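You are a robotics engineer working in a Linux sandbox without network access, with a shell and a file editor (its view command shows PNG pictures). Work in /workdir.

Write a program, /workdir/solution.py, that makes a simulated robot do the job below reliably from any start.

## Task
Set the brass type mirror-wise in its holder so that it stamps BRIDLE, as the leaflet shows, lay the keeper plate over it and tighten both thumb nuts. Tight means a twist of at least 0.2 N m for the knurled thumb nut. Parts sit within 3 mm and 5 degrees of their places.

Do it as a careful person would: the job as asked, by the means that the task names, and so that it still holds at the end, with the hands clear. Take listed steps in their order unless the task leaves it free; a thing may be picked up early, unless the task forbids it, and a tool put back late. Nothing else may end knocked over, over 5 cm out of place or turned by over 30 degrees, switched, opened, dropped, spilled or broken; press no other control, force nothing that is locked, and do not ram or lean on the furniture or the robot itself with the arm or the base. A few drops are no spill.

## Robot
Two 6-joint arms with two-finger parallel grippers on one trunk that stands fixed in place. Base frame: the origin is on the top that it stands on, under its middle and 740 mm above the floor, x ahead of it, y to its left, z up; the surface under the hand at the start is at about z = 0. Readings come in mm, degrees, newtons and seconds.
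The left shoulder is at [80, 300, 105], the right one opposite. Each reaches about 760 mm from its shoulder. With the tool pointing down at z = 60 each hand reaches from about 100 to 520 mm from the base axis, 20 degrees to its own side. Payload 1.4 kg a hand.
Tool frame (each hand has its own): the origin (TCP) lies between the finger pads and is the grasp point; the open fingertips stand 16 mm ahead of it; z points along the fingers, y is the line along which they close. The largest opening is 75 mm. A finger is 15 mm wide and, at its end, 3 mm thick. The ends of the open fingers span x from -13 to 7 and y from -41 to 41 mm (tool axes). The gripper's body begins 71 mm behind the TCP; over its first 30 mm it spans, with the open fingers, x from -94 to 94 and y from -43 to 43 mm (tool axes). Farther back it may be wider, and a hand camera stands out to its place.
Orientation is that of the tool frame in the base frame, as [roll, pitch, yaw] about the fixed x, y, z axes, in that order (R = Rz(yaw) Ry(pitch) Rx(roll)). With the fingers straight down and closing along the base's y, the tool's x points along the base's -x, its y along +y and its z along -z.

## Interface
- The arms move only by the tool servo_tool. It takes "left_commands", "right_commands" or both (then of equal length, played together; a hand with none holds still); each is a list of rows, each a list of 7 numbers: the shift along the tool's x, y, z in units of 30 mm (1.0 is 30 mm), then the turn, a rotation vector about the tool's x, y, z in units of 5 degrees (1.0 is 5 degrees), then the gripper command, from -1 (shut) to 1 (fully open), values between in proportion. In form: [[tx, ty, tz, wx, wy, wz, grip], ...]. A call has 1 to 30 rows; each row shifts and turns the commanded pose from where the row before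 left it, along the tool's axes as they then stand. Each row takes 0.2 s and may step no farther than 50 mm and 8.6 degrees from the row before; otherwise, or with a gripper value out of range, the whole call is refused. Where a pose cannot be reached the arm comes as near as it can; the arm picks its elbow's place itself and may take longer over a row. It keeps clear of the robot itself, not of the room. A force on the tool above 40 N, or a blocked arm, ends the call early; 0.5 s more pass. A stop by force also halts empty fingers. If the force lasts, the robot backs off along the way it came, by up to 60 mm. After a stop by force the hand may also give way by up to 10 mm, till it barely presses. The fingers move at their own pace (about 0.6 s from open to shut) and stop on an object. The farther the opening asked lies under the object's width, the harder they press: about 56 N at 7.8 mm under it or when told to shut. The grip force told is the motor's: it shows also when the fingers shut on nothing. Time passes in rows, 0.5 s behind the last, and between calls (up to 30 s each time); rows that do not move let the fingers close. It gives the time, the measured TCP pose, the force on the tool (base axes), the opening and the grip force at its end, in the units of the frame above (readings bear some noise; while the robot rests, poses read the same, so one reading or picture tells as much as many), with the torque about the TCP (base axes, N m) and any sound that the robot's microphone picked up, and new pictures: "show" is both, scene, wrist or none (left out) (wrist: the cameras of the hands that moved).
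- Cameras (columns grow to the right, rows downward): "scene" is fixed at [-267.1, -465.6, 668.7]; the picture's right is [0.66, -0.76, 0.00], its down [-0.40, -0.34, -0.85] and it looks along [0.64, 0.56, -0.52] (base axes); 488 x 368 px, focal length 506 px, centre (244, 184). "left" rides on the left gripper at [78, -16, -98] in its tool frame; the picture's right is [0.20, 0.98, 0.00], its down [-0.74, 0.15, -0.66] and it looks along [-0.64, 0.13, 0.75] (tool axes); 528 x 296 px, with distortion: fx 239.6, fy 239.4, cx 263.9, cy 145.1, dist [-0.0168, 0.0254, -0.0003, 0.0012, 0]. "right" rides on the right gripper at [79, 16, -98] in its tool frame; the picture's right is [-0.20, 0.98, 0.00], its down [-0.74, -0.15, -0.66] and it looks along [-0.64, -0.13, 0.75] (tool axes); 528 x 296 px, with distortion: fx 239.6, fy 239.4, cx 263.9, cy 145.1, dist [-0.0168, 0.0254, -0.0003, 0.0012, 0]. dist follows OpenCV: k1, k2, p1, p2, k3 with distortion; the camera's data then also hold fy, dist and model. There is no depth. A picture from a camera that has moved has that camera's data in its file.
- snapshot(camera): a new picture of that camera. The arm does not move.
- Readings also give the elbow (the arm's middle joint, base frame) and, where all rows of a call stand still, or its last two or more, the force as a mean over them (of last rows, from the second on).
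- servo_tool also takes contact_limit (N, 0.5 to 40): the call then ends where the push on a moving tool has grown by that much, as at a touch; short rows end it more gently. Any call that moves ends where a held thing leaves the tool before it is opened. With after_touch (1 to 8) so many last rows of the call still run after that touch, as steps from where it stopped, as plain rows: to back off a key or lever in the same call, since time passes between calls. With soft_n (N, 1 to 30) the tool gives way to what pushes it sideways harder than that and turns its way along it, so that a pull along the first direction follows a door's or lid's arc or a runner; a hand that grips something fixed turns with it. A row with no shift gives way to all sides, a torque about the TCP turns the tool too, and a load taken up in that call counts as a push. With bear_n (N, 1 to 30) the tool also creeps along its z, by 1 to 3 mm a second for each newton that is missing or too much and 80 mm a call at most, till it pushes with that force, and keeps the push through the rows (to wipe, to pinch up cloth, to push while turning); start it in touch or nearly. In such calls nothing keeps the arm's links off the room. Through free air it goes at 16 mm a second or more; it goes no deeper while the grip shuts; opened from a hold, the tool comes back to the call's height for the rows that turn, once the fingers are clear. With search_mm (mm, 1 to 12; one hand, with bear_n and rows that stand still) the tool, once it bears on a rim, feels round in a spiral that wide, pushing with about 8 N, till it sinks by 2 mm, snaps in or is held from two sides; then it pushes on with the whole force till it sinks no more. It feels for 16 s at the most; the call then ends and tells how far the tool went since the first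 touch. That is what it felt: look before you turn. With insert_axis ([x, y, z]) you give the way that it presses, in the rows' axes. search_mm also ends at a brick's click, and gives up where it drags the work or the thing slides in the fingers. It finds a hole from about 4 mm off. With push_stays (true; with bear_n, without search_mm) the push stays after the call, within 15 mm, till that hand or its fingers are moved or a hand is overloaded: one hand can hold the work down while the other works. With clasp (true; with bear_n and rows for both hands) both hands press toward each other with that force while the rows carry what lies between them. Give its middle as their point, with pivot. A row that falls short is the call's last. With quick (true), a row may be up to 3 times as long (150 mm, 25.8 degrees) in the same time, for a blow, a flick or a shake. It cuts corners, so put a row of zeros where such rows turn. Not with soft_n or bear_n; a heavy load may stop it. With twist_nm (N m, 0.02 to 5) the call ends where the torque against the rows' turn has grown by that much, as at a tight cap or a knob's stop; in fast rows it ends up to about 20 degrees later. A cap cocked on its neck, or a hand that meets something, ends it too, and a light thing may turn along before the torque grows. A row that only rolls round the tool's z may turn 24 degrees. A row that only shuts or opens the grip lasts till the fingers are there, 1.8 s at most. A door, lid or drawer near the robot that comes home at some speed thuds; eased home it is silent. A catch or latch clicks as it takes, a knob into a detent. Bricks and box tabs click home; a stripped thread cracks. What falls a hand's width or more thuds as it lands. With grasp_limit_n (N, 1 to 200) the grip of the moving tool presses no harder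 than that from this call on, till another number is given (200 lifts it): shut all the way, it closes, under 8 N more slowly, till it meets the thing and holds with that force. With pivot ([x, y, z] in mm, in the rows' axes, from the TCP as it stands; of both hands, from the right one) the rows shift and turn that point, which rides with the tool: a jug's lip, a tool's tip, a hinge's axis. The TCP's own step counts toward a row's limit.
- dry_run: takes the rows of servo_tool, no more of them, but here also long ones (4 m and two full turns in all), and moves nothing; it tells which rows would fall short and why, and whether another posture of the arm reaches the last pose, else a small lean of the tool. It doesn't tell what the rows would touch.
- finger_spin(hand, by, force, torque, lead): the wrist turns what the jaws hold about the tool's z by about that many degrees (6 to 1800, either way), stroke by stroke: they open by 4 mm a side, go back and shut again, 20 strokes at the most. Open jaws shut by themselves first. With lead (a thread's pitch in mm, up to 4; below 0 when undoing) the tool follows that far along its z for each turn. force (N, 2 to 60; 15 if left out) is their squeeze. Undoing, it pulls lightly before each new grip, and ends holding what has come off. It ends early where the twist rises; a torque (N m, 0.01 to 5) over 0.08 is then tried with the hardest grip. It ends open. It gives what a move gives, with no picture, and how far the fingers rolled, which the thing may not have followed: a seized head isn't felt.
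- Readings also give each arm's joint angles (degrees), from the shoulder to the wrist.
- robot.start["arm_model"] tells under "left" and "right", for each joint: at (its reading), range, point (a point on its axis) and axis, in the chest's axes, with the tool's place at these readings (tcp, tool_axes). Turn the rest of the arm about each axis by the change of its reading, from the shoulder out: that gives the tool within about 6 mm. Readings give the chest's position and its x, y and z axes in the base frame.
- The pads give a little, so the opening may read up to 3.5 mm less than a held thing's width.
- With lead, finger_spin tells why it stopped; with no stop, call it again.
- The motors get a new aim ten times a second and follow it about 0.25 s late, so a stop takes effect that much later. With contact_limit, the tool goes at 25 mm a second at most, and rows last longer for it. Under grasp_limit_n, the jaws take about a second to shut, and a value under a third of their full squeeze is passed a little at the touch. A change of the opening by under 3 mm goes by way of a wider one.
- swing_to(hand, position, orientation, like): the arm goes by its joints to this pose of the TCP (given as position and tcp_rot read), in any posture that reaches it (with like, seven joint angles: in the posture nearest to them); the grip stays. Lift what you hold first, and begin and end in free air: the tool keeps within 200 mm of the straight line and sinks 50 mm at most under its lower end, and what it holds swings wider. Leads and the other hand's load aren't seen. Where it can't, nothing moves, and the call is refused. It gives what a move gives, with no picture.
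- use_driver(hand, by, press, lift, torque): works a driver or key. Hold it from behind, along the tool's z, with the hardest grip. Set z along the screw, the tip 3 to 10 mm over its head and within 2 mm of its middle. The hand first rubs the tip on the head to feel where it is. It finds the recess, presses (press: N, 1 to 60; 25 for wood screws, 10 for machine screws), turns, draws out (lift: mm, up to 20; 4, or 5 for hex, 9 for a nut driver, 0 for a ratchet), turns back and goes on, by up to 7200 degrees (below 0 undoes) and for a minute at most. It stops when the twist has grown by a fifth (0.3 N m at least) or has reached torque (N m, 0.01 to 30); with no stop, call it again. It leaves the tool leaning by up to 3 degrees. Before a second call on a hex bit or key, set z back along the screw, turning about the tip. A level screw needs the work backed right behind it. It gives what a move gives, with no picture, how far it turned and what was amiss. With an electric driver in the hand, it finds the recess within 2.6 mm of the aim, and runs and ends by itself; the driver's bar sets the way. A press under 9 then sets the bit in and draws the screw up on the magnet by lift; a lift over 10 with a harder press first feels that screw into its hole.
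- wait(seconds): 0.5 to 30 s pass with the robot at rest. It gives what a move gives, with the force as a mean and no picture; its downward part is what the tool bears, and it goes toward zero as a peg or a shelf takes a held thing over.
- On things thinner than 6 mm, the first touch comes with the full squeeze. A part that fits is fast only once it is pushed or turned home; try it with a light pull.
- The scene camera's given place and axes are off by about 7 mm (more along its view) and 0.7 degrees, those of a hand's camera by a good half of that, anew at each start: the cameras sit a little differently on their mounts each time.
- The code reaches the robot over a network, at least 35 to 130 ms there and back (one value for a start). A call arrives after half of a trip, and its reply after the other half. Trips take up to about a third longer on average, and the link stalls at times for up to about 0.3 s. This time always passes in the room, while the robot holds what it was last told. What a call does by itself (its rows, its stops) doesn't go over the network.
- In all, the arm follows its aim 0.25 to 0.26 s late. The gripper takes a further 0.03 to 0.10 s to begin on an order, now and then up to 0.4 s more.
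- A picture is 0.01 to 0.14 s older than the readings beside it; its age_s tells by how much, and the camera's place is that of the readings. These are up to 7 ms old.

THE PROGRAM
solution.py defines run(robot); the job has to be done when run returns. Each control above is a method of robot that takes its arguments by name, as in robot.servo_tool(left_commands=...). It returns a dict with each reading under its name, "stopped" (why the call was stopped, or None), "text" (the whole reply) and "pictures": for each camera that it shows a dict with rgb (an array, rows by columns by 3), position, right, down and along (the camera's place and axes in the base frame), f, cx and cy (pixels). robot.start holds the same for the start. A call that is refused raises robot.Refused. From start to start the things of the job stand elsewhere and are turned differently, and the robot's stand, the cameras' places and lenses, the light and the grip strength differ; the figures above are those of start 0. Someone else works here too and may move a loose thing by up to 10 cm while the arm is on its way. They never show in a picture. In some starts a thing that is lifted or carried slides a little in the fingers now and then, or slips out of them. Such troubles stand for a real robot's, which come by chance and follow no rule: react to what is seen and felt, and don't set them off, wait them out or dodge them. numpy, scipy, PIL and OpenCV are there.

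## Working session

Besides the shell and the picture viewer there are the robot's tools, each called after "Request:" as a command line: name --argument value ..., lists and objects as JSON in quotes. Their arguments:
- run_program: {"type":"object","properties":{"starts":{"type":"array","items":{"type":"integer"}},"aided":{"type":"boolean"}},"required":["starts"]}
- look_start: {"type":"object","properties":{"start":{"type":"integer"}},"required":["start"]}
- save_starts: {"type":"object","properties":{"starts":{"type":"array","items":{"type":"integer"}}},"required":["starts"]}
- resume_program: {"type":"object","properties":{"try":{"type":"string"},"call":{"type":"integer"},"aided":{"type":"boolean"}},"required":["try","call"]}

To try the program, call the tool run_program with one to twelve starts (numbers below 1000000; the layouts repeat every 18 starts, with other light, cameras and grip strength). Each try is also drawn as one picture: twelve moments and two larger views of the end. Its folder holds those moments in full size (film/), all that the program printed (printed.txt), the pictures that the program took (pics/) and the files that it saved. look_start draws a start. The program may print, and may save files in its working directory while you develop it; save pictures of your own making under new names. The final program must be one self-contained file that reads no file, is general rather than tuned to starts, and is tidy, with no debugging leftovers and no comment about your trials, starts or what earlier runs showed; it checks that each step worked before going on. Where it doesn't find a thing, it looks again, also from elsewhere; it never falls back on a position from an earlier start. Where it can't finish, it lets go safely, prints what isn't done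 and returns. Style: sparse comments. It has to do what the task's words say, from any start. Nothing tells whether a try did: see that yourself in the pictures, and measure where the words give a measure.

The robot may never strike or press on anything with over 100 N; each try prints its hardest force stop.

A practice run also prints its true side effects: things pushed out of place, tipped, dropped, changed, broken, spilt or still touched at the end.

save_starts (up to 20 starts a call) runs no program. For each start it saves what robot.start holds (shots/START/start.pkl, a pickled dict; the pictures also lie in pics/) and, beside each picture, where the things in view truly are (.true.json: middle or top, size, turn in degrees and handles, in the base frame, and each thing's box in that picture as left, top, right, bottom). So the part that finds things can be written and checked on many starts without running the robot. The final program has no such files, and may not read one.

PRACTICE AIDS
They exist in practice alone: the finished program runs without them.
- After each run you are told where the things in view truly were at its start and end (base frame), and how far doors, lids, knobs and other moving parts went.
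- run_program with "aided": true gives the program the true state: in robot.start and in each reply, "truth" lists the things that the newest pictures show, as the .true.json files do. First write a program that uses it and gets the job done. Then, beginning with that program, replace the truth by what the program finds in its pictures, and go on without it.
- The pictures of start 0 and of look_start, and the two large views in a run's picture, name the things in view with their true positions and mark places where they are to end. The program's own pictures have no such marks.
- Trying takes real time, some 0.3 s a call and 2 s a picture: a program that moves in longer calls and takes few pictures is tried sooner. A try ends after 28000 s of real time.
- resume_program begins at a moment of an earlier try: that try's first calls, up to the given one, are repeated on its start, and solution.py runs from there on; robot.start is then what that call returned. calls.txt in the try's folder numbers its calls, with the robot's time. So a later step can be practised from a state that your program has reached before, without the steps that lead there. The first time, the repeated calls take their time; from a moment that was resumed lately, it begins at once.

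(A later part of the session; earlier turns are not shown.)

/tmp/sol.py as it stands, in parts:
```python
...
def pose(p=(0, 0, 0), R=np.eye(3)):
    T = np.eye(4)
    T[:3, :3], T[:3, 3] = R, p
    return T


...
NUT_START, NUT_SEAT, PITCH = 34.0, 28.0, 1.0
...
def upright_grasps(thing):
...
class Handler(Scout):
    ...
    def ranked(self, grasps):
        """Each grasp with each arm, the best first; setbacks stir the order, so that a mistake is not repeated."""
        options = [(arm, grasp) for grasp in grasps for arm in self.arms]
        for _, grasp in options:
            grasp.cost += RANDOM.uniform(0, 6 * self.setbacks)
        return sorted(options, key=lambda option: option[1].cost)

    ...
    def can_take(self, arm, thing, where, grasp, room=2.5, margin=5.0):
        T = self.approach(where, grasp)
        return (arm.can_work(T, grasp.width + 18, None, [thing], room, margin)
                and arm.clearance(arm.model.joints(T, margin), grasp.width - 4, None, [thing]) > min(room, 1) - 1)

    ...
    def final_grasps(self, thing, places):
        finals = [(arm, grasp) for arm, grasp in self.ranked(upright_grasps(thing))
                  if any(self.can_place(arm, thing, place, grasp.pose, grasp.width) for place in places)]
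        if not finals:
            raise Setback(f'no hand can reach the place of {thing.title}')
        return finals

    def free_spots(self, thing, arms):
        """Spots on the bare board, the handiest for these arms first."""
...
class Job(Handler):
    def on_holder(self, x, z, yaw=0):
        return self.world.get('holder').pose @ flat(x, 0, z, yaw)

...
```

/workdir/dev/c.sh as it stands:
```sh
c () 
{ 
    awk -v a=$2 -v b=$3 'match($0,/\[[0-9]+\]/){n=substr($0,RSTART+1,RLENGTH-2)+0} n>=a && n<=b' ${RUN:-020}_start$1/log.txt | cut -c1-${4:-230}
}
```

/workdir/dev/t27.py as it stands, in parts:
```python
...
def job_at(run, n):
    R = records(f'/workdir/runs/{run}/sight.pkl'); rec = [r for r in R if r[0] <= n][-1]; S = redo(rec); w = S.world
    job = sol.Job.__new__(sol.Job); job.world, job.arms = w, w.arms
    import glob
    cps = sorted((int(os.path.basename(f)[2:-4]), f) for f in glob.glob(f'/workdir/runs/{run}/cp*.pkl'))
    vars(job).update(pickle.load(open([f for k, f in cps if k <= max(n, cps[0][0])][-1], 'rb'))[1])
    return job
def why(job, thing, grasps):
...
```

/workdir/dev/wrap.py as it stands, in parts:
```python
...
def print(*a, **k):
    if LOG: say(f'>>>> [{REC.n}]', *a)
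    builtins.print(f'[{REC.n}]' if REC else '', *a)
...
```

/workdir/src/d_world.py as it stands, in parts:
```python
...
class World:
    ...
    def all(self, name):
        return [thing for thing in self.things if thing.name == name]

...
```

Request:
run_program --starts '[204,206,210,211,212,214,215,109,112,200,201,207]' --aided true

```text
start 204: the program ran to its end; ended at 848 s after 425 calls; force stops 0; side effects: none; picture: runs/022_start204/film.png
truly, at the start (base frame, mm): brass letter b block middle [257.0, -148.0, 26.0], turned 147.0 degrees; brass letter r block middle [459.0, 387.0, 26.0], turned -178.0 degrees; brass letter i block middle [257.0, 45.0, 26.0], turned 45.0 degrees; brass letter d block middle [512.0, 385.0, 26.0], turned 29.0 degrees; brass letter l block middle [439.0, -107.0, 26.0], turned -24.0 degrees; brass letter e block middle [521.0, 139.0, 26.0], turned 177.0 degrees; slotted keeper plate middle [335.0, 135.0, 23.0], turned -90.0 degrees; knurled thumb nut middle [510.0, 447.0, 15.0], turned -50.0 degrees; knurled thumb nut middle [403.0, -295.0, 15.0], turned -149.0 degrees; brass letter t block middle [460.0, 320.0, 26.0], turned -97.0 degrees; brass letter h block middle [320.0, -220.0, 26.0], turned -84.0 degrees; brass letter p block middle [320.0, 390.0, 26.0], turned -95.0 degrees; steel type holder middle [465.0, 85.0, 28.0], turned -90.0 degrees; brass type work board middle [500.0, 85.0, 10.0], turned -90.0 degrees; brass type leaflet middle [679.0, 85.0, 142.0], turned -90.0 degrees
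truly, at the end (base frame, mm): brass letter b block middle [465.0, 34.0, 36.0], turned -90.0 degrees; brass letter r block middle [465.0, 54.0, 36.0], turned -90.0 degrees; brass letter i block middle [465.0, 74.0, 36.0], turned 90.0 degrees; brass letter d block middle [465.0, 94.0, 36.0], turned -90.0 degrees; brass letter l block middle [465.0, 114.0, 36.0], turned -90.0 degrees; brass letter e block middle [465.0, 136.0, 36.0], turned -90.0 degrees; slotted keeper plate middle [465.0, 84.0, 33.0], turned -90.0 degrees; knurled thumb nut middle [465.0, 185.0, 43.0], turned -89.0 degrees; knurled thumb nut middle [465.0, -15.0, 43.0], turned -117.0 degrees; brass letter p block middle [320.0, 390.0, 26.0], turned -95.0 degrees; brass letter h block middle [320.0, -220.0, 26.0], turned -84.0 degrees; brass letter t block middle [460.0, 320.0, 26.0], turned -97.0 degrees; steel type holder middle [465.0, 85.0, 28.0], turned -90.0 degrees; brass type work board middle [500.0, 85.0, 10.0], turned -90.0 degrees
[195] Setback: the nut slipped out of the hand.
[424] The type is set to stamp BRIDLE, the keeper plate is on and both nuts are tight.
[425] calls 425 real 2204s of which robot 2150s

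start 206: the program ran to its end; ended at 889 s after 456 calls; force stops 0; side effects: none; picture: runs/022_start206/film.png
truly, at the start (base frame, mm): brass letter b block middle [543.0, 66.0, 26.0], turned 129.0 degrees; brass letter r block middle [403.0, 87.0, 26.0], turned 82.0 degrees; brass letter i block middle [459.0, -196.0, 26.0], turned 163.0 degrees; brass letter d block middle [230.0, 98.0, 26.0], turned 98.0 degrees; brass letter l block middle [366.0, -161.0, 26.0], turned -27.0 degrees; brass letter e block middle [498.0, 471.0, 26.0], turned 155.0 degrees; slotted keeper plate middle [335.0, 135.0, 23.0], turned -90.0 degrees; knurled thumb nut middle [539.0, 286.0, 15.0], turned -14.0 degrees; knurled thumb nut middle [518.0, -120.0, 15.0], turned -62.0 degrees; brass letter t block middle [460.0, 320.0, 26.0], turned -97.0 degrees; brass letter h block middle [320.0, -220.0, 26.0], turned -84.0 degrees; brass letter p block middle [320.0, 390.0, 26.0], turned -95.0 degrees; steel type holder middle [465.0, 85.0, 28.0], turned -90.0 degrees; brass type work board middle [500.0, 85.0, 10.0], turned -90.0 degrees; brass type leaflet middle [679.0, 85.0, 142.0], turned -90.0 degrees
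truly, at the end (base frame, mm): brass letter b block middle [465.0, 34.0, 36.0], turned -90.0 degrees; brass letter r block middle [465.0, 54.0, 36.0], turned -90.0 degrees; brass letter i block middle [465.0, 74.0, 36.0], turned -90.0 degrees; brass letter d block middle [465.0, 94.0, 36.0], turned -90.0 degrees; brass letter l block middle [465.0, 114.0, 36.0], turned -90.0 degrees; brass letter e block middle [465.0, 136.0, 36.0], turned -90.0 degrees; slotted keeper plate middle [465.0, 84.0, 33.0], turned -91.0 degrees; knurled thumb nut middle [465.0, 185.0, 43.0], turned -37.0 degrees; knurled thumb nut middle [465.0, -15.0, 43.0], turned -74.0 degrees; brass letter p block middle [320.0, 390.0, 26.0], turned -95.0 degrees; brass letter h block middle [320.0, -220.0, 26.0], turned -84.0 degrees; brass letter t block middle [460.0, 320.0, 26.0], turned -97.0 degrees; steel type holder middle [465.0, 85.0, 28.0], turned -90.0 degrees; brass type work board middle [500.0, 85.0, 10.0], turned -90.0 degrees
[455] The type is set to stamp BRIDLE, the keeper plate is on and both nuts are tight.
[456] calls 456 real 2261s of which robot 2211s

start 210: the program ran to its end; ended at 962 s after 464 calls; force stops 0; side effects: none; picture: runs/022_start210/film.png
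truly, at the start (base frame, mm): brass letter b block middle [318.0, -234.0, 26.0], turned 134.0 degrees; brass letter r block middle [351.0, 424.0, 26.0], turned -66.0 degrees; brass letter i block middle [156.0, -111.0, 26.0], turned -107.0 degrees; brass letter d block middle [154.0, 306.0, 26.0], turned 64.0 degrees; brass letter l block middle [435.0, -172.0, 26.0], turned -26.0 degrees; brass letter e block middle [299.0, 76.0, 26.0], turned 1.0 degrees; slotted keeper plate middle [235.0, 185.0, 23.0], turned -90.0 degrees; knurled thumb nut middle [300.0, 357.0, 15.0], turned 135.0 degrees; knurled thumb nut middle [147.0, -25.0, 15.0], turned 67.0 degrees; brass letter t block middle [360.0, 370.0, 26.0], turned -97.0 degrees; steel type holder middle [365.0, 135.0, 28.0], turned -90.0 degrees; brass type work board middle [400.0, 135.0, 10.0], turned -90.0 degrees; brass type leaflet middle [579.0, 135.0, 142.0], turned -90.0 degrees; brass letter p block middle [220.0, 440.0, 26.0], turned -95.0 degrees; coiled belt strap middle [647.0, 276.0, 446.0], turned -113.0 degrees; coiled belt strap middle [647.0, 370.0, 449.0], turned 180.0 degrees
truly, at the end (base frame, mm): brass letter b block middle [365.0, 83.0, 36.0], turned -90.0 degrees; brass letter r block middle [365.0, 103.0, 36.0], turned -90.0 degrees; brass letter i block middle [364.0, 123.0, 36.0], turned -90.0 degrees; brass letter d block middle [365.0, 143.0, 36.0], turned -90.0 degrees; brass letter l block middle [365.0, 163.0, 36.0], turned -90.0 degrees; brass letter e block middle [365.0, 184.0, 36.0], turned -90.0 degrees; slotted keeper plate middle [366.0, 135.0, 33.0], turned -90.0 degrees; knurled thumb nut middle [365.0, 235.0, 43.0], turned 110.0 degrees; knurled thumb nut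 middle [365.0, 35.0, 43.0], turned 35.0 degrees; brass letter p block middle [220.0, 440.0, 26.0], turned -95.0 degrees; brass letter t block middle [360.0, 370.0, 26.0], turned -97.0 degrees; brass letter h block middle [220.0, -170.0, 26.0], turned -84.0 degrees; steel type holder middle [365.0, 135.0, 28.0], turned -90.0 degrees; brass type work board middle [400.0, 135.0, 10.0], turned -90.0 degrees; brass type leaflet middle [579.0, 135.0, 142.0], turned -90.0 degrees
[87] Setback: the D block slipped out of the hand.
[101] Setback: the D block slipped out of the hand.
[115] Setback: the block slipped out of the hand.
[189] Setback: the L block slipped out of the hand.
[463] The type is set to stamp BRIDLE, the keeper plate is on and both nuts are tight.
[464] calls 464 real 2475s of which robot 2399s

start 211: the program ran to its end; ended at 917 s after 454 calls; force stops 0; side effects: none; picture: runs/022_start211/film.png
truly, at the start (base frame, mm): brass letter b block middle [254.0, -139.0, 26.0], turned 109.0 degrees; brass letter r block middle [359.0, 461.0, 26.0], turned -55.0 degrees; brass letter i block middle [522.0, -170.0, 26.0], turned -124.0 degrees; brass letter d block middle [499.0, 468.0, 26.0], turned 22.0 degrees; brass letter l block middle [510.0, -230.0, 26.0], turned 86.0 degrees; brass letter e block middle [518.0, 258.0, 26.0], turned -82.0 degrees; slotted keeper plate middle [335.0, 135.0, 23.0], turned -90.0 degrees; knurled thumb nut middle [276.0, 309.0, 15.0], turned 15.0 degrees; knurled thumb nut middle [284.0, 25.0, 15.0], turned -97.0 degrees; brass letter t block middle [460.0, 320.0, 26.0], turned -97.0 degrees; brass letter p block middle [320.0, 390.0, 26.0], turned -95.0 degrees; steel type holder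 middle [465.0, 85.0, 28.0], turned -90.0 degrees; brass type work board middle [500.0, 85.0, 10.0], turned -90.0 degrees; brass type leaflet middle [679.0, 85.0, 142.0], turned -90.0 degrees
truly, at the end (base frame, mm): brass letter b block middle [465.0, 34.0, 36.0], turned -90.0 degrees; brass letter r block middle [465.0, 54.0, 36.0], turned -90.0 degrees; brass letter i block middle [465.0, 74.0, 36.0], turned 90.0 degrees; brass letter d block middle [465.0, 94.0, 36.0], turned -90.0 degrees; brass letter l block middle [465.0, 114.0, 36.0], turned -90.0 degrees; brass letter e block middle [465.0, 135.0, 36.0], turned -90.0 degrees; slotted keeper plate middle [464.0, 84.0, 33.0], turned -90.0 degrees; knurled thumb nut middle [465.0, 185.0, 43.0], turned -68.0 degrees; knurled thumb nut middle [465.0, -15.0, 43.0], turned -127.0 degrees; brass letter p block middle [320.0, 390.0, 26.0], turned -95.0 degrees; brass letter h block middle [320.0, -220.0, 26.0], turned -84.0 degrees; brass letter t block middle [460.0, 320.0, 26.0], turned -97.0 degrees; steel type holder middle [465.0, 85.0, 28.0], turned -90.0 degrees; brass type work board middle [500.0, 85.0, 10.0], turned -90.0 degrees
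[453] The type is set to stamp BRIDLE, the keeper plate is on and both nuts are tight.
[454] calls 454 real 2373s of which robot 2323s

start 212: the program ran to its end; ended at 1030 s after 555 calls; force stops 0; side effects: none; picture: runs/022_start212/film.png
truly, at the start (base frame, mm): brass letter b block middle [532.0, -35.0, 26.0], turned -82.0 degrees; brass letter r block middle [379.0, 442.0, 26.0], turned -150.0 degrees; brass letter i block middle [502.0, -290.0, 26.0], turned 16.0 degrees; brass letter d block middle [392.0, 153.0, 26.0], turned -143.0 degrees; brass letter l block middle [407.0, -172.0, 26.0], turned 21.0 degrees; brass letter e block middle [529.0, 393.0, 26.0], turned -171.0 degrees; slotted keeper plate middle [335.0, 135.0, 23.0], turned -90.0 degrees; knurled thumb nut middle [539.0, 214.0, 15.0], turned -162.0 degrees; knurled thumb nut middle [545.0, -250.0, 15.0], turned -177.0 degrees; brass letter t block middle [460.0, 320.0, 26.0], turned -97.0 degrees; brass letter h block middle [320.0, -220.0, 26.0], turned -84.0 degrees; brass letter p block middle [320.0, 390.0, 26.0], turned -95.0 degrees; steel type holder middle [465.0, 85.0, 28.0], turned -90.0 degrees; brass type work board middle [500.0, 85.0, 10.0], turned -90.0 degrees; brass type leaflet middle [679.0, 85.0, 142.0], turned -90.0 degrees
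truly, at the end (base frame, mm): brass letter b block middle [465.0, 34.0, 36.0], turned -90.0 degrees; brass letter r block middle [465.0, 54.0, 36.0], turned -90.0 degrees; brass letter i block middle [465.0, 74.0, 36.0], turned -90.0 degrees; brass letter d block middle [465.0, 94.0, 36.0], turned -90.0 degrees; brass letter l block middle [465.0, 114.0, 36.0], turned -90.0 degrees; brass letter e block middle [465.0, 134.0, 36.0], turned -90.0 degrees; slotted keeper plate middle [464.0, 85.0, 33.0], turned -90.0 degrees; knurled thumb nut middle [465.0, -15.0, 43.0], turned 123.0 degrees; knurled thumb nut middle [465.0, 185.0, 43.0], turned 161.0 degrees; brass letter p block middle [320.0, 390.0, 26.0], turned -95.0 degrees; brass letter h block middle [320.0, -220.0, 26.0], turned -84.0 degrees; brass letter t block middle [460.0, 320.0, 26.0], turned -97.0 degrees; steel type holder middle [465.0, 85.0, 28.0], turned -90.0 degrees; brass type work board middle [500.0, 85.0, 10.0], turned -90.0 degrees
[63] Setback: the R block slipped out of the hand.
[76] Setback: the R block slipped out of the hand.
[182] Setback: the L block slipped out of the hand.
[554] The type is set to stamp BRIDLE, the keeper plate is on and both nuts are tight.
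[555] calls 555 real 2600s of which robot 2540s

start 214: the program ran to its end; ended at 1030 s after 515 calls; force stops 0; side effects: none; picture: runs/022_start214/film.png
truly, at the start (base frame, mm): brass letter b block middle [375.0, -146.0, 26.0], turned -2.0 degrees; brass letter r block middle [266.0, 293.0, 26.0], turned 138.0 degrees; brass letter i block middle [540.0, -49.0, 26.0], turned -47.0 degrees; brass letter d block middle [390.0, 297.0, 26.0], turned -103.0 degrees; brass letter l block middle [260.0, 80.0, 26.0], turned -53.0 degrees; brass letter e block middle [443.0, 492.0, 26.0], turned -112.0 degrees; slotted keeper plate middle [335.0, 185.0, 23.0], turned -90.0 degrees; knurled thumb nut middle [511.0, 293.0, 15.0], turned -66.0 degrees; knurled thumb nut middle [369.0, -234.0, 15.0], turned 87.0 degrees; brass letter t block middle [460.0, 370.0, 26.0], turned -97.0 degrees; brass letter h block middle [320.0, -170.0, 26.0], turned -84.0 degrees; brass letter p block middle [320.0, 440.0, 26.0], turned -95.0 degrees; steel type holder middle [465.0, 135.0, 28.0], turned -90.0 degrees; brass type work board middle [500.0, 135.0, 10.0], turned -90.0 degrees; brass type leaflet middle [679.0, 135.0, 142.0], turned -90.0 degrees
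truly, at the end (base frame, mm): brass letter b block middle [465.0, 84.0, 36.0], turned -90.0 degrees; brass letter r block middle [465.0, 104.0, 36.0], turned -90.0 degrees; brass letter i block middle [465.0, 124.0, 36.0], turned 90.0 degrees; brass letter d block middle [465.0, 144.0, 36.0], turned -90.0 degrees; brass letter l block middle [465.0, 164.0, 36.0], turned -90.0 degrees; brass letter e block middle [465.0, 186.0, 36.0], turned -90.0 degrees; slotted keeper plate middle [465.0, 135.0, 33.0], turned -90.0 degrees; knurled thumb nut middle [465.0, 35.0, 43.0], turned -115.0 degrees; knurled thumb nut middle [465.0, 235.0, 43.0], turned 168.0 degrees; brass letter p block middle [320.0, 440.0, 26.0], turned -95.0 degrees; brass letter t block middle [460.0, 370.0, 26.0], turned -97.0 degrees; brass letter h block middle [320.0, -170.0, 26.0], turned -84.0 degrees; steel type holder middle [465.0, 135.0, 28.0], turned -90.0 degrees; brass type work board middle [500.0, 135.0, 10.0], turned -90.0 degrees
[69] Setback: the I block slipped out of the hand.
[157] Setback: the L block slipped out of the hand.
[169] Setback: the L block slipped out of the hand.
[514] The type is set to stamp BRIDLE, the keeper plate is on and both nuts are tight.
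[515] calls 515 real 2542s of which robot 2441s

start 215: the program ran to its end; ended at 780 s after 361 calls; force stops 0; side effects: none; picture: runs/022_start215/film.png
truly, at the start (base frame, mm): brass letter b block middle [292.0, 95.0, 26.0], turned 23.0 degrees; brass letter r block middle [424.0, 234.0, 26.0], turned -74.0 degrees; brass letter i block middle [305.0, 35.0, 26.0], turned -47.0 degrees; brass letter d block middle [439.0, 441.0, 26.0], turned 129.0 degrees; brass letter l block middle [447.0, -108.0, 26.0], turned -65.0 degrees; brass letter e block middle [152.0, 175.0, 26.0], turned 39.0 degrees; slotted keeper plate middle [235.0, 185.0, 23.0], turned -90.0 degrees; knurled thumb nut middle [335.0, 328.0, 15.0], turned 11.0 degrees; knurled thumb nut middle [337.0, -251.0, 15.0], turned 175.0 degrees; brass letter t block middle [360.0, 370.0, 26.0], turned -97.0 degrees; steel type holder middle [365.0, 135.0, 28.0], turned -90.0 degrees; brass type work board middle [400.0, 135.0, 10.0], turned -90.0 degrees; brass type leaflet middle [579.0, 135.0, 142.0], turned -90.0 degrees; brass letter p block middle [220.0, 440.0, 26.0], turned -95.0 degrees; coiled belt strap middle [647.0, 276.0, 446.0], turned -113.0 degrees; coiled belt strap middle [647.0, 370.0, 449.0], turned 180.0 degrees
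truly, at the end (base frame, mm): brass letter b block middle [365.0, 84.0, 36.0], turned -90.0 degrees; brass letter r block middle [365.0, 104.0, 36.0], turned -90.0 degrees; brass letter i block middle [365.0, 124.0, 36.0], turned -90.0 degrees; brass letter d block middle [365.0, 144.0, 36.0], turned -90.0 degrees; brass letter l block middle [365.0, 164.0, 36.0], turned -90.0 degrees; brass letter e block middle [365.0, 186.0, 36.0], turned -90.0 degrees; slotted keeper plate middle [365.0, 135.0, 33.0], turned -90.0 degrees; knurled thumb nut middle [365.0, 235.0, 43.0], turned -18.0 degrees; knurled thumb nut middle [365.0, 35.0, 43.0], turned -152.0 degrees; brass letter p block middle [220.0, 440.0, 26.0], turned -95.0 degrees; brass letter t block middle [360.0, 370.0, 26.0], turned -97.0 degrees; brass letter h block middle [220.0, -170.0, 26.0], turned -84.0 degrees; steel type holder middle [365.0, 135.0, 28.0], turned -90.0 degrees; brass type work board middle [400.0, 135.0, 10.0], turned -90.0 degrees; brass type leaflet middle [579.0, 135.0, 142.0], turned -90.0 degrees
[360] The type is set to stamp BRIDLE, the keeper plate is on and both nuts are tight.
[361] calls 361 real 2039s of which robot 1987s

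start 109: the program ran to its end; ended at 858 s after 441 calls; force stops 0; side effects: none; picture: runs/022_start109/film.png
truly, at the start (base frame, mm): brass letter b block middle [438.0, -191.0, 26.0], turned -152.0 degrees; brass letter i block middle [469.0, -106.0, 26.0], turned 14.0 degrees; brass letter d block middle [208.0, 394.0, 26.0], turned -121.0 degrees; brass letter l block middle [342.0, -144.0, 26.0], turned -163.0 degrees; brass letter e block middle [494.0, 256.0, 26.0], turned 88.0 degrees; slotted keeper plate middle [285.0, 185.0, 23.0], turned -90.0 degrees; knurled thumb nut middle [481.0, 148.0, 15.0], turned -114.0 degrees; knurled thumb nut middle [310.0, 26.0, 15.0], turned -30.0 degrees; brass letter t block middle [410.0, 370.0, 26.0], turned -97.0 degrees; steel type holder middle [415.0, 135.0, 28.0], turned -90.0 degrees; brass type work board middle [450.0, 135.0, 10.0], turned -90.0 degrees; brass letter h block middle [270.0, -170.0, 26.0], turned -84.0 degrees; brass letter p block middle [270.0, 440.0, 26.0], turned -95.0 degrees; brass type leaflet middle [629.0, 135.0, 142.0], turned -90.0 degrees
truly, at the end (base frame, mm): brass letter b block middle [415.0, 84.0, 36.0], turned -90.0 degrees; brass letter r block middle [415.0, 104.0, 36.0], turned -90.0 degrees; brass letter i block middle [415.0, 124.0, 36.0], turned -90.0 degrees; brass letter d block middle [415.0, 144.0, 36.0], turned -90.0 degrees; brass letter l block middle [415.0, 164.0, 36.0], turned -90.0 degrees; brass letter e block middle [415.0, 186.0, 36.0], turned -90.0 degrees; slotted keeper plate middle [414.0, 136.0, 33.0], turned -90.0 degrees; knurled thumb nut middle [415.0, 235.0, 43.0], turned -153.0 degrees; knurled thumb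 nut middle [415.0, 35.0, 43.0], turned -72.0 degrees; brass letter p block middle [270.0, 440.0, 26.0], turned -95.0 degrees; brass letter t block middle [410.0, 370.0, 26.0], turned -97.0 degrees; brass letter h block middle [270.0, -170.0, 26.0], turned -84.0 degrees; steel type holder middle [415.0, 135.0, 28.0], turned -90.0 degrees; brass type work board middle [450.0, 135.0, 10.0], turned -90.0 degrees; brass type leaflet middle [629.0, 135.0, 142.0], turned -90.0 degrees
[440] The type is set to stamp BRIDLE, the keeper plate is on and both nuts are tight.
[441] calls 441 real 2265s of which robot 2204s

start 112: the program ran to its end; ended at 1005 s after 496 calls; force stops 0; side effects: none; picture: runs/022_start112/film.png
truly, at the start (base frame, mm): brass letter b block middle [432.0, -147.0, 26.0], turned 103.0 degrees; brass letter r block middle [483.0, 177.0, 26.0], turned 128.0 degrees; brass letter i block middle [174.0, 18.0, 26.0], turned -149.0 degrees; brass letter d block middle [369.0, 444.0, 26.0], turned 14.0 degrees; brass letter l block middle [197.0, 118.0, 26.0], turned -139.0 degrees; brass letter e block middle [211.0, 416.0, 26.0], turned 5.0 degrees; slotted keeper plate middle [285.0, 185.0, 23.0], turned -90.0 degrees; knurled thumb nut middle [451.0, 517.0, 15.0], turned 28.0 degrees; knurled thumb nut middle [470.0, -89.0, 15.0], turned 57.0 degrees; brass letter p block middle [270.0, 440.0, 26.0], turned -95.0 degrees; brass letter t block middle [410.0, 370.0, 26.0], turned -97.0 degrees; steel type holder middle [415.0, 135.0, 28.0], turned -90.0 degrees; brass type work board middle [450.0, 135.0, 10.0], turned -90.0 degrees
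truly, at the end (base frame, mm): brass letter b block middle [415.0, 84.0, 36.0], turned -90.0 degrees; brass letter r block middle [415.0, 104.0, 36.0], turned -90.0 degrees; brass letter i block middle [415.0, 124.0, 36.0], turned -90.0 degrees; brass letter d block middle [415.0, 144.0, 36.0], turned -90.0 degrees; brass letter l block middle [415.0, 164.0, 36.0], turned -90.0 degrees; brass letter e block middle [415.0, 186.0, 36.0], turned -90.0 degrees; slotted keeper plate middle [415.0, 134.0, 33.0], turned -90.0 degrees; knurled thumb nut middle [415.0, 235.0, 43.0], turned -39.0 degrees; knurled thumb nut middle [415.0, 35.0, 43.0], turned 49.0 degrees; brass letter p block middle [270.0, 440.0, 26.0], turned -95.0 degrees; brass letter t block middle [410.0, 370.0, 26.0], turned -97.0 degrees; brass letter h block middle [270.0, -170.0, 26.0], turned -84.0 degrees; steel type holder middle [415.0, 135.0, 28.0], turned -90.0 degrees; brass type work board middle [450.0, 135.0, 10.0], turned -90.0 degrees; brass type leaflet middle [629.0, 135.0, 142.0], turned -90.0 degrees
[35] Setback: the B block slipped out of the hand.
[86] Setback: the R block slipped out of the hand.
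[223] Setback: the L block slipped out of the hand.
[495] The type is set to stamp BRIDLE, the keeper plate is on and both nuts are tight.
[496] calls 496 real 2478s of which robot 2392s

start 200: the program ran to its end; ended at 854 s after 428 calls; force stops 0; side effects: none; picture: runs/022_start200/film.png
truly, at the start (base frame, mm): brass letter b block middle [428.0, -115.0, 26.0], turned 82.0 degrees; brass letter r block middle [316.0, 341.0, 26.0], turned 145.0 degrees; brass letter i block middle [445.0, -179.0, 26.0], turned -45.0 degrees; brass letter d block middle [504.0, 454.0, 26.0], turned -58.0 degrees; brass letter l block middle [277.0, 49.0, 26.0], turned -31.0 degrees; brass letter e block middle [544.0, 30.0, 26.0], turned -6.0 degrees; slotted keeper plate middle [335.0, 135.0, 23.0], turned -90.0 degrees; knurled thumb nut middle [547.0, 305.0, 15.0], turned 160.0 degrees; knurled thumb nut middle [483.0, -306.0, 15.0], turned -112.0 degrees; brass letter t block middle [460.0, 320.0, 26.0], turned -97.0 degrees; brass letter h block middle [320.0, -220.0, 26.0], turned -84.0 degrees; brass letter p block middle [320.0, 390.0, 26.0], turned -95.0 degrees; steel type holder middle [465.0, 85.0, 28.0], turned -90.0 degrees; brass type work board middle [500.0, 85.0, 10.0], turned -90.0 degrees; brass type leaflet middle [679.0, 85.0, 142.0], turned -90.0 degrees
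truly, at the end (base frame, mm): brass letter b block middle [465.0, 34.0, 36.0], turned -90.0 degrees; brass letter r block middle [465.0, 54.0, 36.0], turned -90.0 degrees; brass letter i block middle [465.0, 74.0, 36.0], turned -90.0 degrees; brass letter d block middle [464.0, 94.0, 36.0], turned -90.0 degrees; brass letter l block middle [465.0, 114.0, 36.0], turned -90.0 degrees; brass letter e block middle [465.0, 136.0, 36.0], turned -91.0 degrees; slotted keeper plate middle [464.0, 84.0, 33.0], turned -90.0 degrees; knurled thumb nut middle [465.0, 185.0, 43.0], turned 103.0 degrees; knurled thumb nut middle [465.0, -15.0, 43.0], turned -83.0 degrees; brass letter p block middle [320.0, 390.0, 26.0], turned -95.0 degrees; brass letter h block middle [320.0, -220.0, 26.0], turned -84.0 degrees; brass letter t block middle [460.0, 320.0, 26.0], turned -97.0 degrees; steel type holder middle [465.0, 85.0, 28.0], turned -90.0 degrees; brass type work board middle [500.0, 85.0, 10.0], turned -90.0 degrees
[427] The type is set to stamp BRIDLE, the keeper plate is on and both nuts are tight.
[428] calls 428 real 2273s of which robot 2219s

start 201: the program ran to its end; ended at 867 s after 434 calls; force stops 0; side effects: none; picture: runs/022_start201/film.png
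truly, at the start (base frame, mm): brass letter b block middle [352.0, 105.0, 26.0], turned -80.0 degrees; brass letter r block middle [492.0, 451.0, 26.0], turned -101.0 degrees; brass letter i block middle [287.0, -223.0, 26.0], turned -108.0 degrees; brass letter d block middle [194.0, 343.0, 26.0], turned -13.0 degrees; brass letter l block middle [244.0, 17.0, 26.0], turned -85.0 degrees; brass letter e block middle [504.0, 161.0, 26.0], turned -173.0 degrees; slotted keeper plate middle [285.0, 185.0, 23.0], turned -90.0 degrees; knurled thumb nut middle [362.0, 497.0, 15.0], turned 95.0 degrees; knurled thumb nut middle [193.0, 44.0, 15.0], turned -158.0 degrees; brass letter t block middle [410.0, 370.0, 26.0], turned -97.0 degrees; steel type holder middle [415.0, 135.0, 28.0], turned -90.0 degrees; brass type work board middle [450.0, 135.0, 10.0], turned -90.0 degrees; brass letter p block middle [270.0, 440.0, 26.0], turned -95.0 degrees; brass type leaflet middle [629.0, 135.0, 142.0], turned -90.0 degrees
truly, at the end (base frame, mm): brass letter b block middle [414.0, 84.0, 36.0], turned -90.0 degrees; brass letter r block middle [415.0, 104.0, 36.0], turned -90.0 degrees; brass letter i block middle [415.0, 124.0, 36.0], turned -90.0 degrees; brass letter d block middle [415.0, 144.0, 36.0], turned -90.0 degrees; brass letter l block middle [415.0, 164.0, 36.0], turned -90.0 degrees; brass letter e block middle [415.0, 185.0, 36.0], turned -90.0 degrees; slotted keeper plate middle [414.0, 135.0, 33.0], turned -90.0 degrees; knurled thumb nut middle [415.0, 235.0, 43.0], turned 70.0 degrees; knurled thumb nut middle [414.0, 35.0, 43.0], turned -127.0 degrees; brass letter p block middle [270.0, 440.0, 26.0], turned -95.0 degrees; brass letter t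 block middle [410.0, 370.0, 26.0], turned -97.0 degrees; brass letter h block middle [270.0, -170.0, 26.0], turned -84.0 degrees; steel type holder middle [415.0, 135.0, 28.0], turned -90.0 degrees; brass type work board middle [450.0, 135.0, 10.0], turned -90.0 degrees; brass type leaflet middle [629.0, 135.0, 142.0], turned -90.0 degrees
[433] The type is set to stamp BRIDLE, the keeper plate is on and both nuts are tight.
[434] calls 434 real 2260s of which robot 2205s

start 207: the program ran to its end; ended at 921 s after 448 calls; force stops 0; side effects: none; picture: runs/022_start207/film.png
truly, at the start (base frame, mm): brass letter b block middle [356.0, -178.0, 26.0], turned -23.0 degrees; brass letter r block middle [334.0, 399.0, 26.0], turned -169.0 degrees; brass letter i block middle [232.0, 44.0, 26.0], turned 168.0 degrees; brass letter d block middle [218.0, 344.0, 26.0], turned 113.0 degrees; brass letter l block middle [416.0, -246.0, 26.0], turned -136.0 degrees; brass letter e block middle [355.0, 562.0, 10.0], turned 170.0 degrees; slotted keeper plate middle [285.0, 185.0, 23.0], turned -90.0 degrees; knurled thumb nut middle [301.0, 488.0, 15.0], turned -30.0 degrees; knurled thumb nut middle [440.0, -56.0, 15.0], turned 23.0 degrees; brass letter t block middle [410.0, 370.0, 26.0], turned -97.0 degrees; steel type holder middle [415.0, 135.0, 28.0], turned -90.0 degrees; brass type work board middle [450.0, 135.0, 10.0], turned -90.0 degrees; brass letter p block middle [270.0, 440.0, 26.0], turned -95.0 degrees; brass type leaflet middle [629.0, 135.0, 142.0], turned -90.0 degrees
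truly, at the end (base frame, mm): brass letter b block middle [415.0, 84.0, 36.0], turned -90.0 degrees; brass letter r block middle [415.0, 104.0, 36.0], turned -90.0 degrees; brass letter i block middle [415.0, 124.0, 36.0], turned -90.0 degrees; brass letter d block middle [415.0, 144.0, 36.0], turned -90.0 degrees; brass letter l block middle [415.0, 164.0, 36.0], turned -90.0 degrees; brass letter e block middle [415.0, 186.0, 36.0], turned -91.0 degrees; slotted keeper plate middle [414.0, 134.0, 33.0], turned -91.0 degrees; knurled thumb nut middle [415.0, 235.0, 43.0], turned -61.0 degrees; knurled thumb nut middle [414.0, 35.0, 43.0], turned 0.0 degrees; brass letter p block middle [270.0, 440.0, 26.0], turned -95.0 degrees; brass letter t block middle [410.0, 370.0, 26.0], turned -97.0 degrees; steel type holder middle [415.0, 135.0, 28.0], turned -90.0 degrees; brass type work board middle [450.0, 135.0, 10.0], turned -90.0 degrees; brass type leaflet middle [629.0, 135.0, 142.0], turned -90.0 degrees
[228] Setback: no hand can take the nut.
[347] Setback: the nut slipped out of the hand.
[447] The type is set to stamp BRIDLE, the keeper plate is on and both nuts are tight.
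[448] calls 448 real 2330s of which robot 2248s
```

```bash
cd /workdir/runs; for d in 022_*; do echo -n "$d: "; grep "stroke.*True" $d/log.txt | sed 's/.*stroke \(\S*\) -> (\(np.float64(\)\?\([-0-9.]*\).* M \(\S*\) open.*/\4/' | tr '\n' ' '; echo -n " | stops: "; grep -c "stopped:" $d/log.txt; done; . ../dev/c.sh; RUN=022; c 207 222 262 200 | grep -v "move \[" | sed 's/| [BRIDLEHPT] [-0-9.,]* //g'; c 215 335 361 150 | grep "press\|stroke\|stopped\|====" | head -50
```

```text
022_start109: 0.42 0.36 0.49  | stops: 3
022_start112: 0.44 0.43 0.4  | stops: 5
022_start200: 0.59 0.45 0.67  | stops: 4
022_start201: 0.42 0.46 0.55  | stops: 3
022_start204: 0.43 0.45 0.41  | stops: 3
022_start206: 0.51 0.48 0.42  | stops: 4
022_start207: 0.41 0.46 0.46  | stops: 4
022_start210: 0.43 0.45 0.68  | stops: 5
022_start211: 0.5 0.44 0.7  | stops: 3
022_start212: 0.46 0.39 0.63  | stops: 6
022_start214: 0.3 0.4 0.42  | stops: 4
022_start215: 0.45 0.46 0.35  | stops: 3
[222] work_down 
    [223] press -> plate [ 1.11 -0.63 32.28] rot [ 0.16  0.01 -0.08] F [ 1.1  0.  -1.9] M [ 0.04  0.04 -0.02] 
    [224] press -> plate [ 0.15  0.22 21.57] rot [ 0.46 -0.09  0.02] F [ 0.4 -0.1 -1. ] M [ 0.06 -0.01  0.03] 
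  [228] pic 53 l 0.8s holder -3.2,0.4,-0.4,0 | leaflet@529,139,-90 | plate -3.3,0.4,0.4,0 | rests@281,1
== checkpoint 228 lay_plate ()
     true [415.0, 135.0, 28.0] -90.0 [('B', 51.0, 0.0, 36.0, -90.0, 0), ('R', 31.0, 0.0, 36.0, -90.0, 0), ('I', 11.0, 0.0, 36.0, -90.0, 0), ('D', -9.0, 0.0, 36.0, -90.0, 0), ('L', -29.0, 0.0, 36.0, -9
==== [228] fasten (100.0,) t=972
[228] choose_grasp 
[228] move_aside nut [437.61 -57.11  14.53] tilt 0
>>>> [228] Setback: no hand can take the nut.
  [230] pic 54 l 0.5s holder -3.2,0.5,-0.5,0 | leaflet@529,139,-90 | plate -3.5,0.5,-0.1,0 | E -3.4,
[230] examine nut [437.61 -57.11  24.  ]
  [232] pic 55 l 0.4s holder -3.2,0.5,-0.5,0 | leaflet@529,139,-90 | plate -3.6,0.4,-0.2,0 | nut -3.0,0.5,-0.4,0 hints n546,455
[232] choose_grasp 
[232] pick nut right at [436.98 -55.45] grasp [  5.   9. -60.] cost 16.168150506309047
  [235] pic 56 r 0.2s leaflet@529,139,-90 | nut -3.3,0.8,-0.2,0 hints n546,455
  [243] pic 57 r 0.7s holder -3.6,0.4,-0.5,0 | leaflet@529,139,-90 | plate -4.0,0.3,-0.2,0 | nut* -3.1,0.5,-1.0,0 hints n546,455
  [246] pic 58 r 0.6s holder -3.8,0.4,-0.4,0 | leaflet@529,139,-90 | plate -4.3,0.3,-0.1,0 | nut* -3.3,0.7,-0.7,0 hints n546,455
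[248] work_down 
    [249] press -> nut [99.96 -0.32 34.11] rot [ 0.26  0.11 89.67] F [1.8 0.1 1.5] M [-0.12  0.45  0.04] 
  [253] pic 59 r 0.7s holder -3.9,0.4,-0.4,0 | leaflet@529,139,-90 | plate -4.4,0.3,-0.1,0 | nut -3.5,0.4,-0.4,0 hints n546,455
[253] plan_stroke 
  [256] pic 60 l 0.3s holder -3.9,0.5,-0.5,0 | leaflet@529,139,-90 | plate -4.5,0.2,-0.1,0 | rests@280,185,-90 | nut -3.5,0.3,-0.6,0 hints n546,455
  [258] pic 61 l 0.6s holder -3.9,0.5,-0.5,0 | leaflet@529,139,-90 | plate -4.5,0.2,-0.1,0 | rests@280,185,-90 | nut -3.5,0.2,-0.7,0 hints n546,455
    [261] press ->  F [-0.1  0.5  0.3] M [0.05 0.09 0.04] {'twist_nm': 0.2}
   stroke -224..-392 -> (np.int64(-392), False) M 0.04 open 26.3 err [ 0.75  0.84  2.45  0.24 -0.15 -0.54]
   [337] stopped: stopped in row 12 (left hand): the torque grew by the amount asked; the commanded pose is now the measured one
   [337] extra: {'stopped in row 12 (left hand)': 'the torque grew by the amount asked; the commanded pose is now the measured one'}
    [337] press ->  F [0.8 0.5 1.3] M [-0.15 -0.05 -0.06] {'twist_nm': 0.2}
    [338] press ->  F [-1.9  1.7  1.3] M [-0.2  -0.07  0.11] {'rest': 1}
    [339] press ->  F [-1.2  0.7 -0.8] M [-0.26 -0.09  0.17] {'rest': 1}
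    [340] press ->  F [-0.8  0.  -0.1] M [-0.03 -0.04  0.19] {'rest': 1}
    [341] press ->  F [-0.6  0.2  0. ] M [-0.13  0.01  0.26] {'rest': 1}
    [342] press ->  F [-1.5 -1.  -0.7] M [0.3  0.08 0.34] {'rest': 1}
    [343] press ->  F [0.2 0.5 0.2] M [0.14 0.01 0.39] {'rest': 1}
    [344] press ->  F [-1.7  0.6 -0.1] M [-0.05  0.05  0.46] {'rest': 1}
   stroke -168..-400 -> (np.float64(-275.7406055691878), True) M 0.46 open 26.5 err [ 1.38  0.16  0.46  0.25 -0.14 -4.6 ]
==== [347] fasten (100.0,) t=1994
[347] plan_stroke 
   [355] stopped: stopped in row 3 (left hand): the torque grew by the amount asked; the commanded pose is now the measured one
   [355] extra: {'stopped in row 3 (left hand)': 'the torque grew by the amount asked; the commanded pose is now the measured one'}
    [355] press ->  F [ 1.9 -1.6 -0.4] M [ 0.19  0.21 -0.15] {'twist_nm': 0.2}
    [356] press ->  F [-2.  -0.1 -1.5] M [ 0.   -0.08  0.21] {'rest': 1}
    [357] press ->  F [-0.7  0.5 -2. ] M [ 0.04 -0.05  0.35] {'rest': 1}
   stroke -200..-424 -> (np.float64(-210.57761902693704), True) M 0.35 open 25.6 err [ 0.46  0.76  1.96 -0.08 -0.37 -4.19]
```

```bash
cd /workdir/runs; grep -h "stroke.*False" 022_*/log.txt | sed 's/.* M \(\S*\) open.*/\1/' | python3 -c "
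import sys,numpy as np; v=np.array([float(x) for x in sys.stdin]); print(len(v), np.percentile(v,[0,5,25,50,75,95,100]))"; . ../dev/c.sh; RUN=022; grep -n "stroke.*True" -B12 022_start214/log.txt | grep "press\|stroke" | cut -c1-150 | head -40; cd ../dev; cat > t41.py <<'E'
from t27 import *
job = job_at('022_start207', 228); w=job.world
nut = min(w.all('nut'), key=lambda n: n.pose[1, 3]); print(nut.pose[:3,3], w.hints)
why(job, nut, upright_grasps(nut))
places=[job.on_holder(100, NUT_START, yaw) for yaw in range(0, 360, 15)]
print(len(job.final_grasps(nut, places)), sum(job.can_take(a,nut,nut.pose,g,1) for a,g in job.ranked(upright_grasps(nut))), len(job.free_spots(nut, job.arms[1:])))
E
python3 t41.py
```

```text
277 [-0.05 -0.01  0.02  0.04  0.06  0.08  0.31]
372-    [396] press ->  F [-0.7 -0.7 -0.8] M [0.   0.29 0.09] {'rest': 1}
373-    [397] press ->  F [-2.   0.1 -2.4] M [-0.11 -0.03  0.15] {'rest': 1}
374-   stroke -232..-368 -> (np.float64(-371.7214562385734), False) M 0.15 open 26.0 err [ 0.31  2.4   0.58 -0.14 -0.28 -1.21]
375-    [399] press ->  F [-2.4  2.2 -0.4] M [-0.08 -0.03 -0.03] 
379-    [402] press ->  F [0.  0.2 0.1] M [0.03 0.01 0.  ] {'twist_nm': 0.2}
380-    [403] press ->  F [ 1.1 -2.1  0.7] M [0.11 0.11 0.06] {'rest': 1}
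381-    [404] press ->  F [ 1.2 -0.8  1. ] M [0.01 0.08 0.17] {'rest': 1}
382-    [405] press ->  F [ 0.5 -0.5  0.3] M [-0.04 -0.03  0.18] {'rest': 1}
383-    [406] press ->  F [ 0.5 -0.7 -0.3] M [-0.04 -0.05  0.3 ] {'rest': 1}
384:   stroke -232..-368 -> (np.float64(-246.45579004758872), True) M 0.3 open 24.8 err [-2.27 -0.71 -1.04  0.05  1.26 -2.59]
458-    [488] press ->  F [0.3 0.5 0.3] M [-0.13  0.12 -0.05] {'twist_nm': 0.2}
459-    [489] press ->  F [-1.4 -0.3 -0.1] M [ 0.14 -0.18  0.14] {'rest': 1}
460-    [490] press ->  F [-1.2  0.2 -0.7] M [ 0.1  -0.18  0.19] {'rest': 1}
461-    [491] press ->  F [-1.5 -0.9 -0.5] M [ 0.11 -0.19  0.21] {'rest': 1}
462-    [492] press ->  F [-1.7  0.4 -0.9] M [-0.05  0.    0.27] {'rest': 1}
463-    [493] press ->  F [-1.3 -0.1  0.4] M [-0.02 -0.07  0.3 ] {'rest': 1}
464-    [494] press ->  F [-0.6  1.2  0.3] M [-0.01  0.01  0.22] {'rest': 1}
465-    [495] press ->  F [-2.3 -0.7 -0.4] M [-0.03 -0.01  0.19] {'rest': 1}
466-    [496] press ->  F [-1.2 -0.1  0. ] M [ 0.01 -0.11  0.21] {'rest': 1}
467-    [497] press ->  F [ 0.2 -0.4  0.8] M [0.01 0.02 0.38] {'rest': 1}
468-    [498] press ->  F [ 0.1 -0.9 -0.2] M [-0.02  0.06  0.4 ] {'rest': 1}
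469:   stroke -168..-392 -> (np.float64(-359.4433258784145), True) M 0.4 open 25.1 err [ 0.61 -0.54  0.34 -0.01 -0.25 -4.04]
475-[501] plan_stroke 
482-    [508] press ->  F [ 1.6 -1.3  1.4] M [ 0.07  0.21 -0.07] {'twist_nm': 0.2}
483-    [509] press ->  F [ 1.4 -1.9  0.2] M [0.14 0.21 0.06] {'rest': 1}
484-    [510] press ->  F [ 1.  -1.1  1.3] M [-0.11 -0.05  0.19] {'rest': 1}
485-    [511] press ->  F [ 1.7 -2.9  1.2] M [0.21 0.11 0.42] {'rest': 1}
486:   stroke -232..-376 -> (np.float64(-242.7786494682822), True) M 0.42 open 25.3 err [-1.05 -1.16 -0.28  0.44  0.65 -2.25]
[437.58 -57.11   8.73] [('nut', array([437.95, -51.09,  16.  ])), ('nut', array([545.77, 454.8 ,  16.  ]))]
[('holder', array([412., 135.,  28.]), 53), ('nut', array([438., -57.,  15.]), 29), ('I', array([412., 124.,  36.]), 53), ('plate', array([412., 134.,  33.]), 53), ('R', array([413., 104.,  36.]), 53), ('B', array([412.,  84.,  36.]), 53)] [('nut', array([437.95, -51.09,  16.  ])), ('nut', array([545.77, 454.8 ,  16.  ]))] [529.42 139.4   10.63]
right 40 [ 15.  32. 102.  34.  51. 107.] [ 15.  27.  97.  44.  51. 107.] 11.2 [np.float64(1.4), 20]
right 40 [ 24.  30.  93.  38.  53. -62.] [ 24.  27.  85.  49.  53. -62.] 39.0 [np.float64(1.4), 20]
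right 20 [ 21.  32.  92.  48.  71. 110.] [ 21.  29.  85.  58.  71. 110.] 7.7 [np.float64(1.4), 20]
right 30 [ 18.  31.  98.  40.  61. 108.] [ 18.  27.  91.  51.  61. 108.] 9.8 [np.float64(1.4), 20]
right 30 [ 28.  32.  86.  46.  63. -61.] [ 28.  30.  77.  57.  63. -61.] 30.9 [np.float64(1.4), 20]
right 10 [ 25.  34.  86.  55.  81. 113.] [ 25.  31.  77.  66.  81. 113.] 5.0 [np.float64(1.4), 20]
right 20 [ 31.  37.  77.  54.  73. -59.] [ 31.  35.  67.  65.  73. -59.] 22.6 [np.float64(1.3), 20]
right 10 [ 35.  42.  68.  63.  82. -57.] [ 35.  42.  57.  75.  82. -57.] 13.4 [np.float64(1.1), 20]
192 0 147
```

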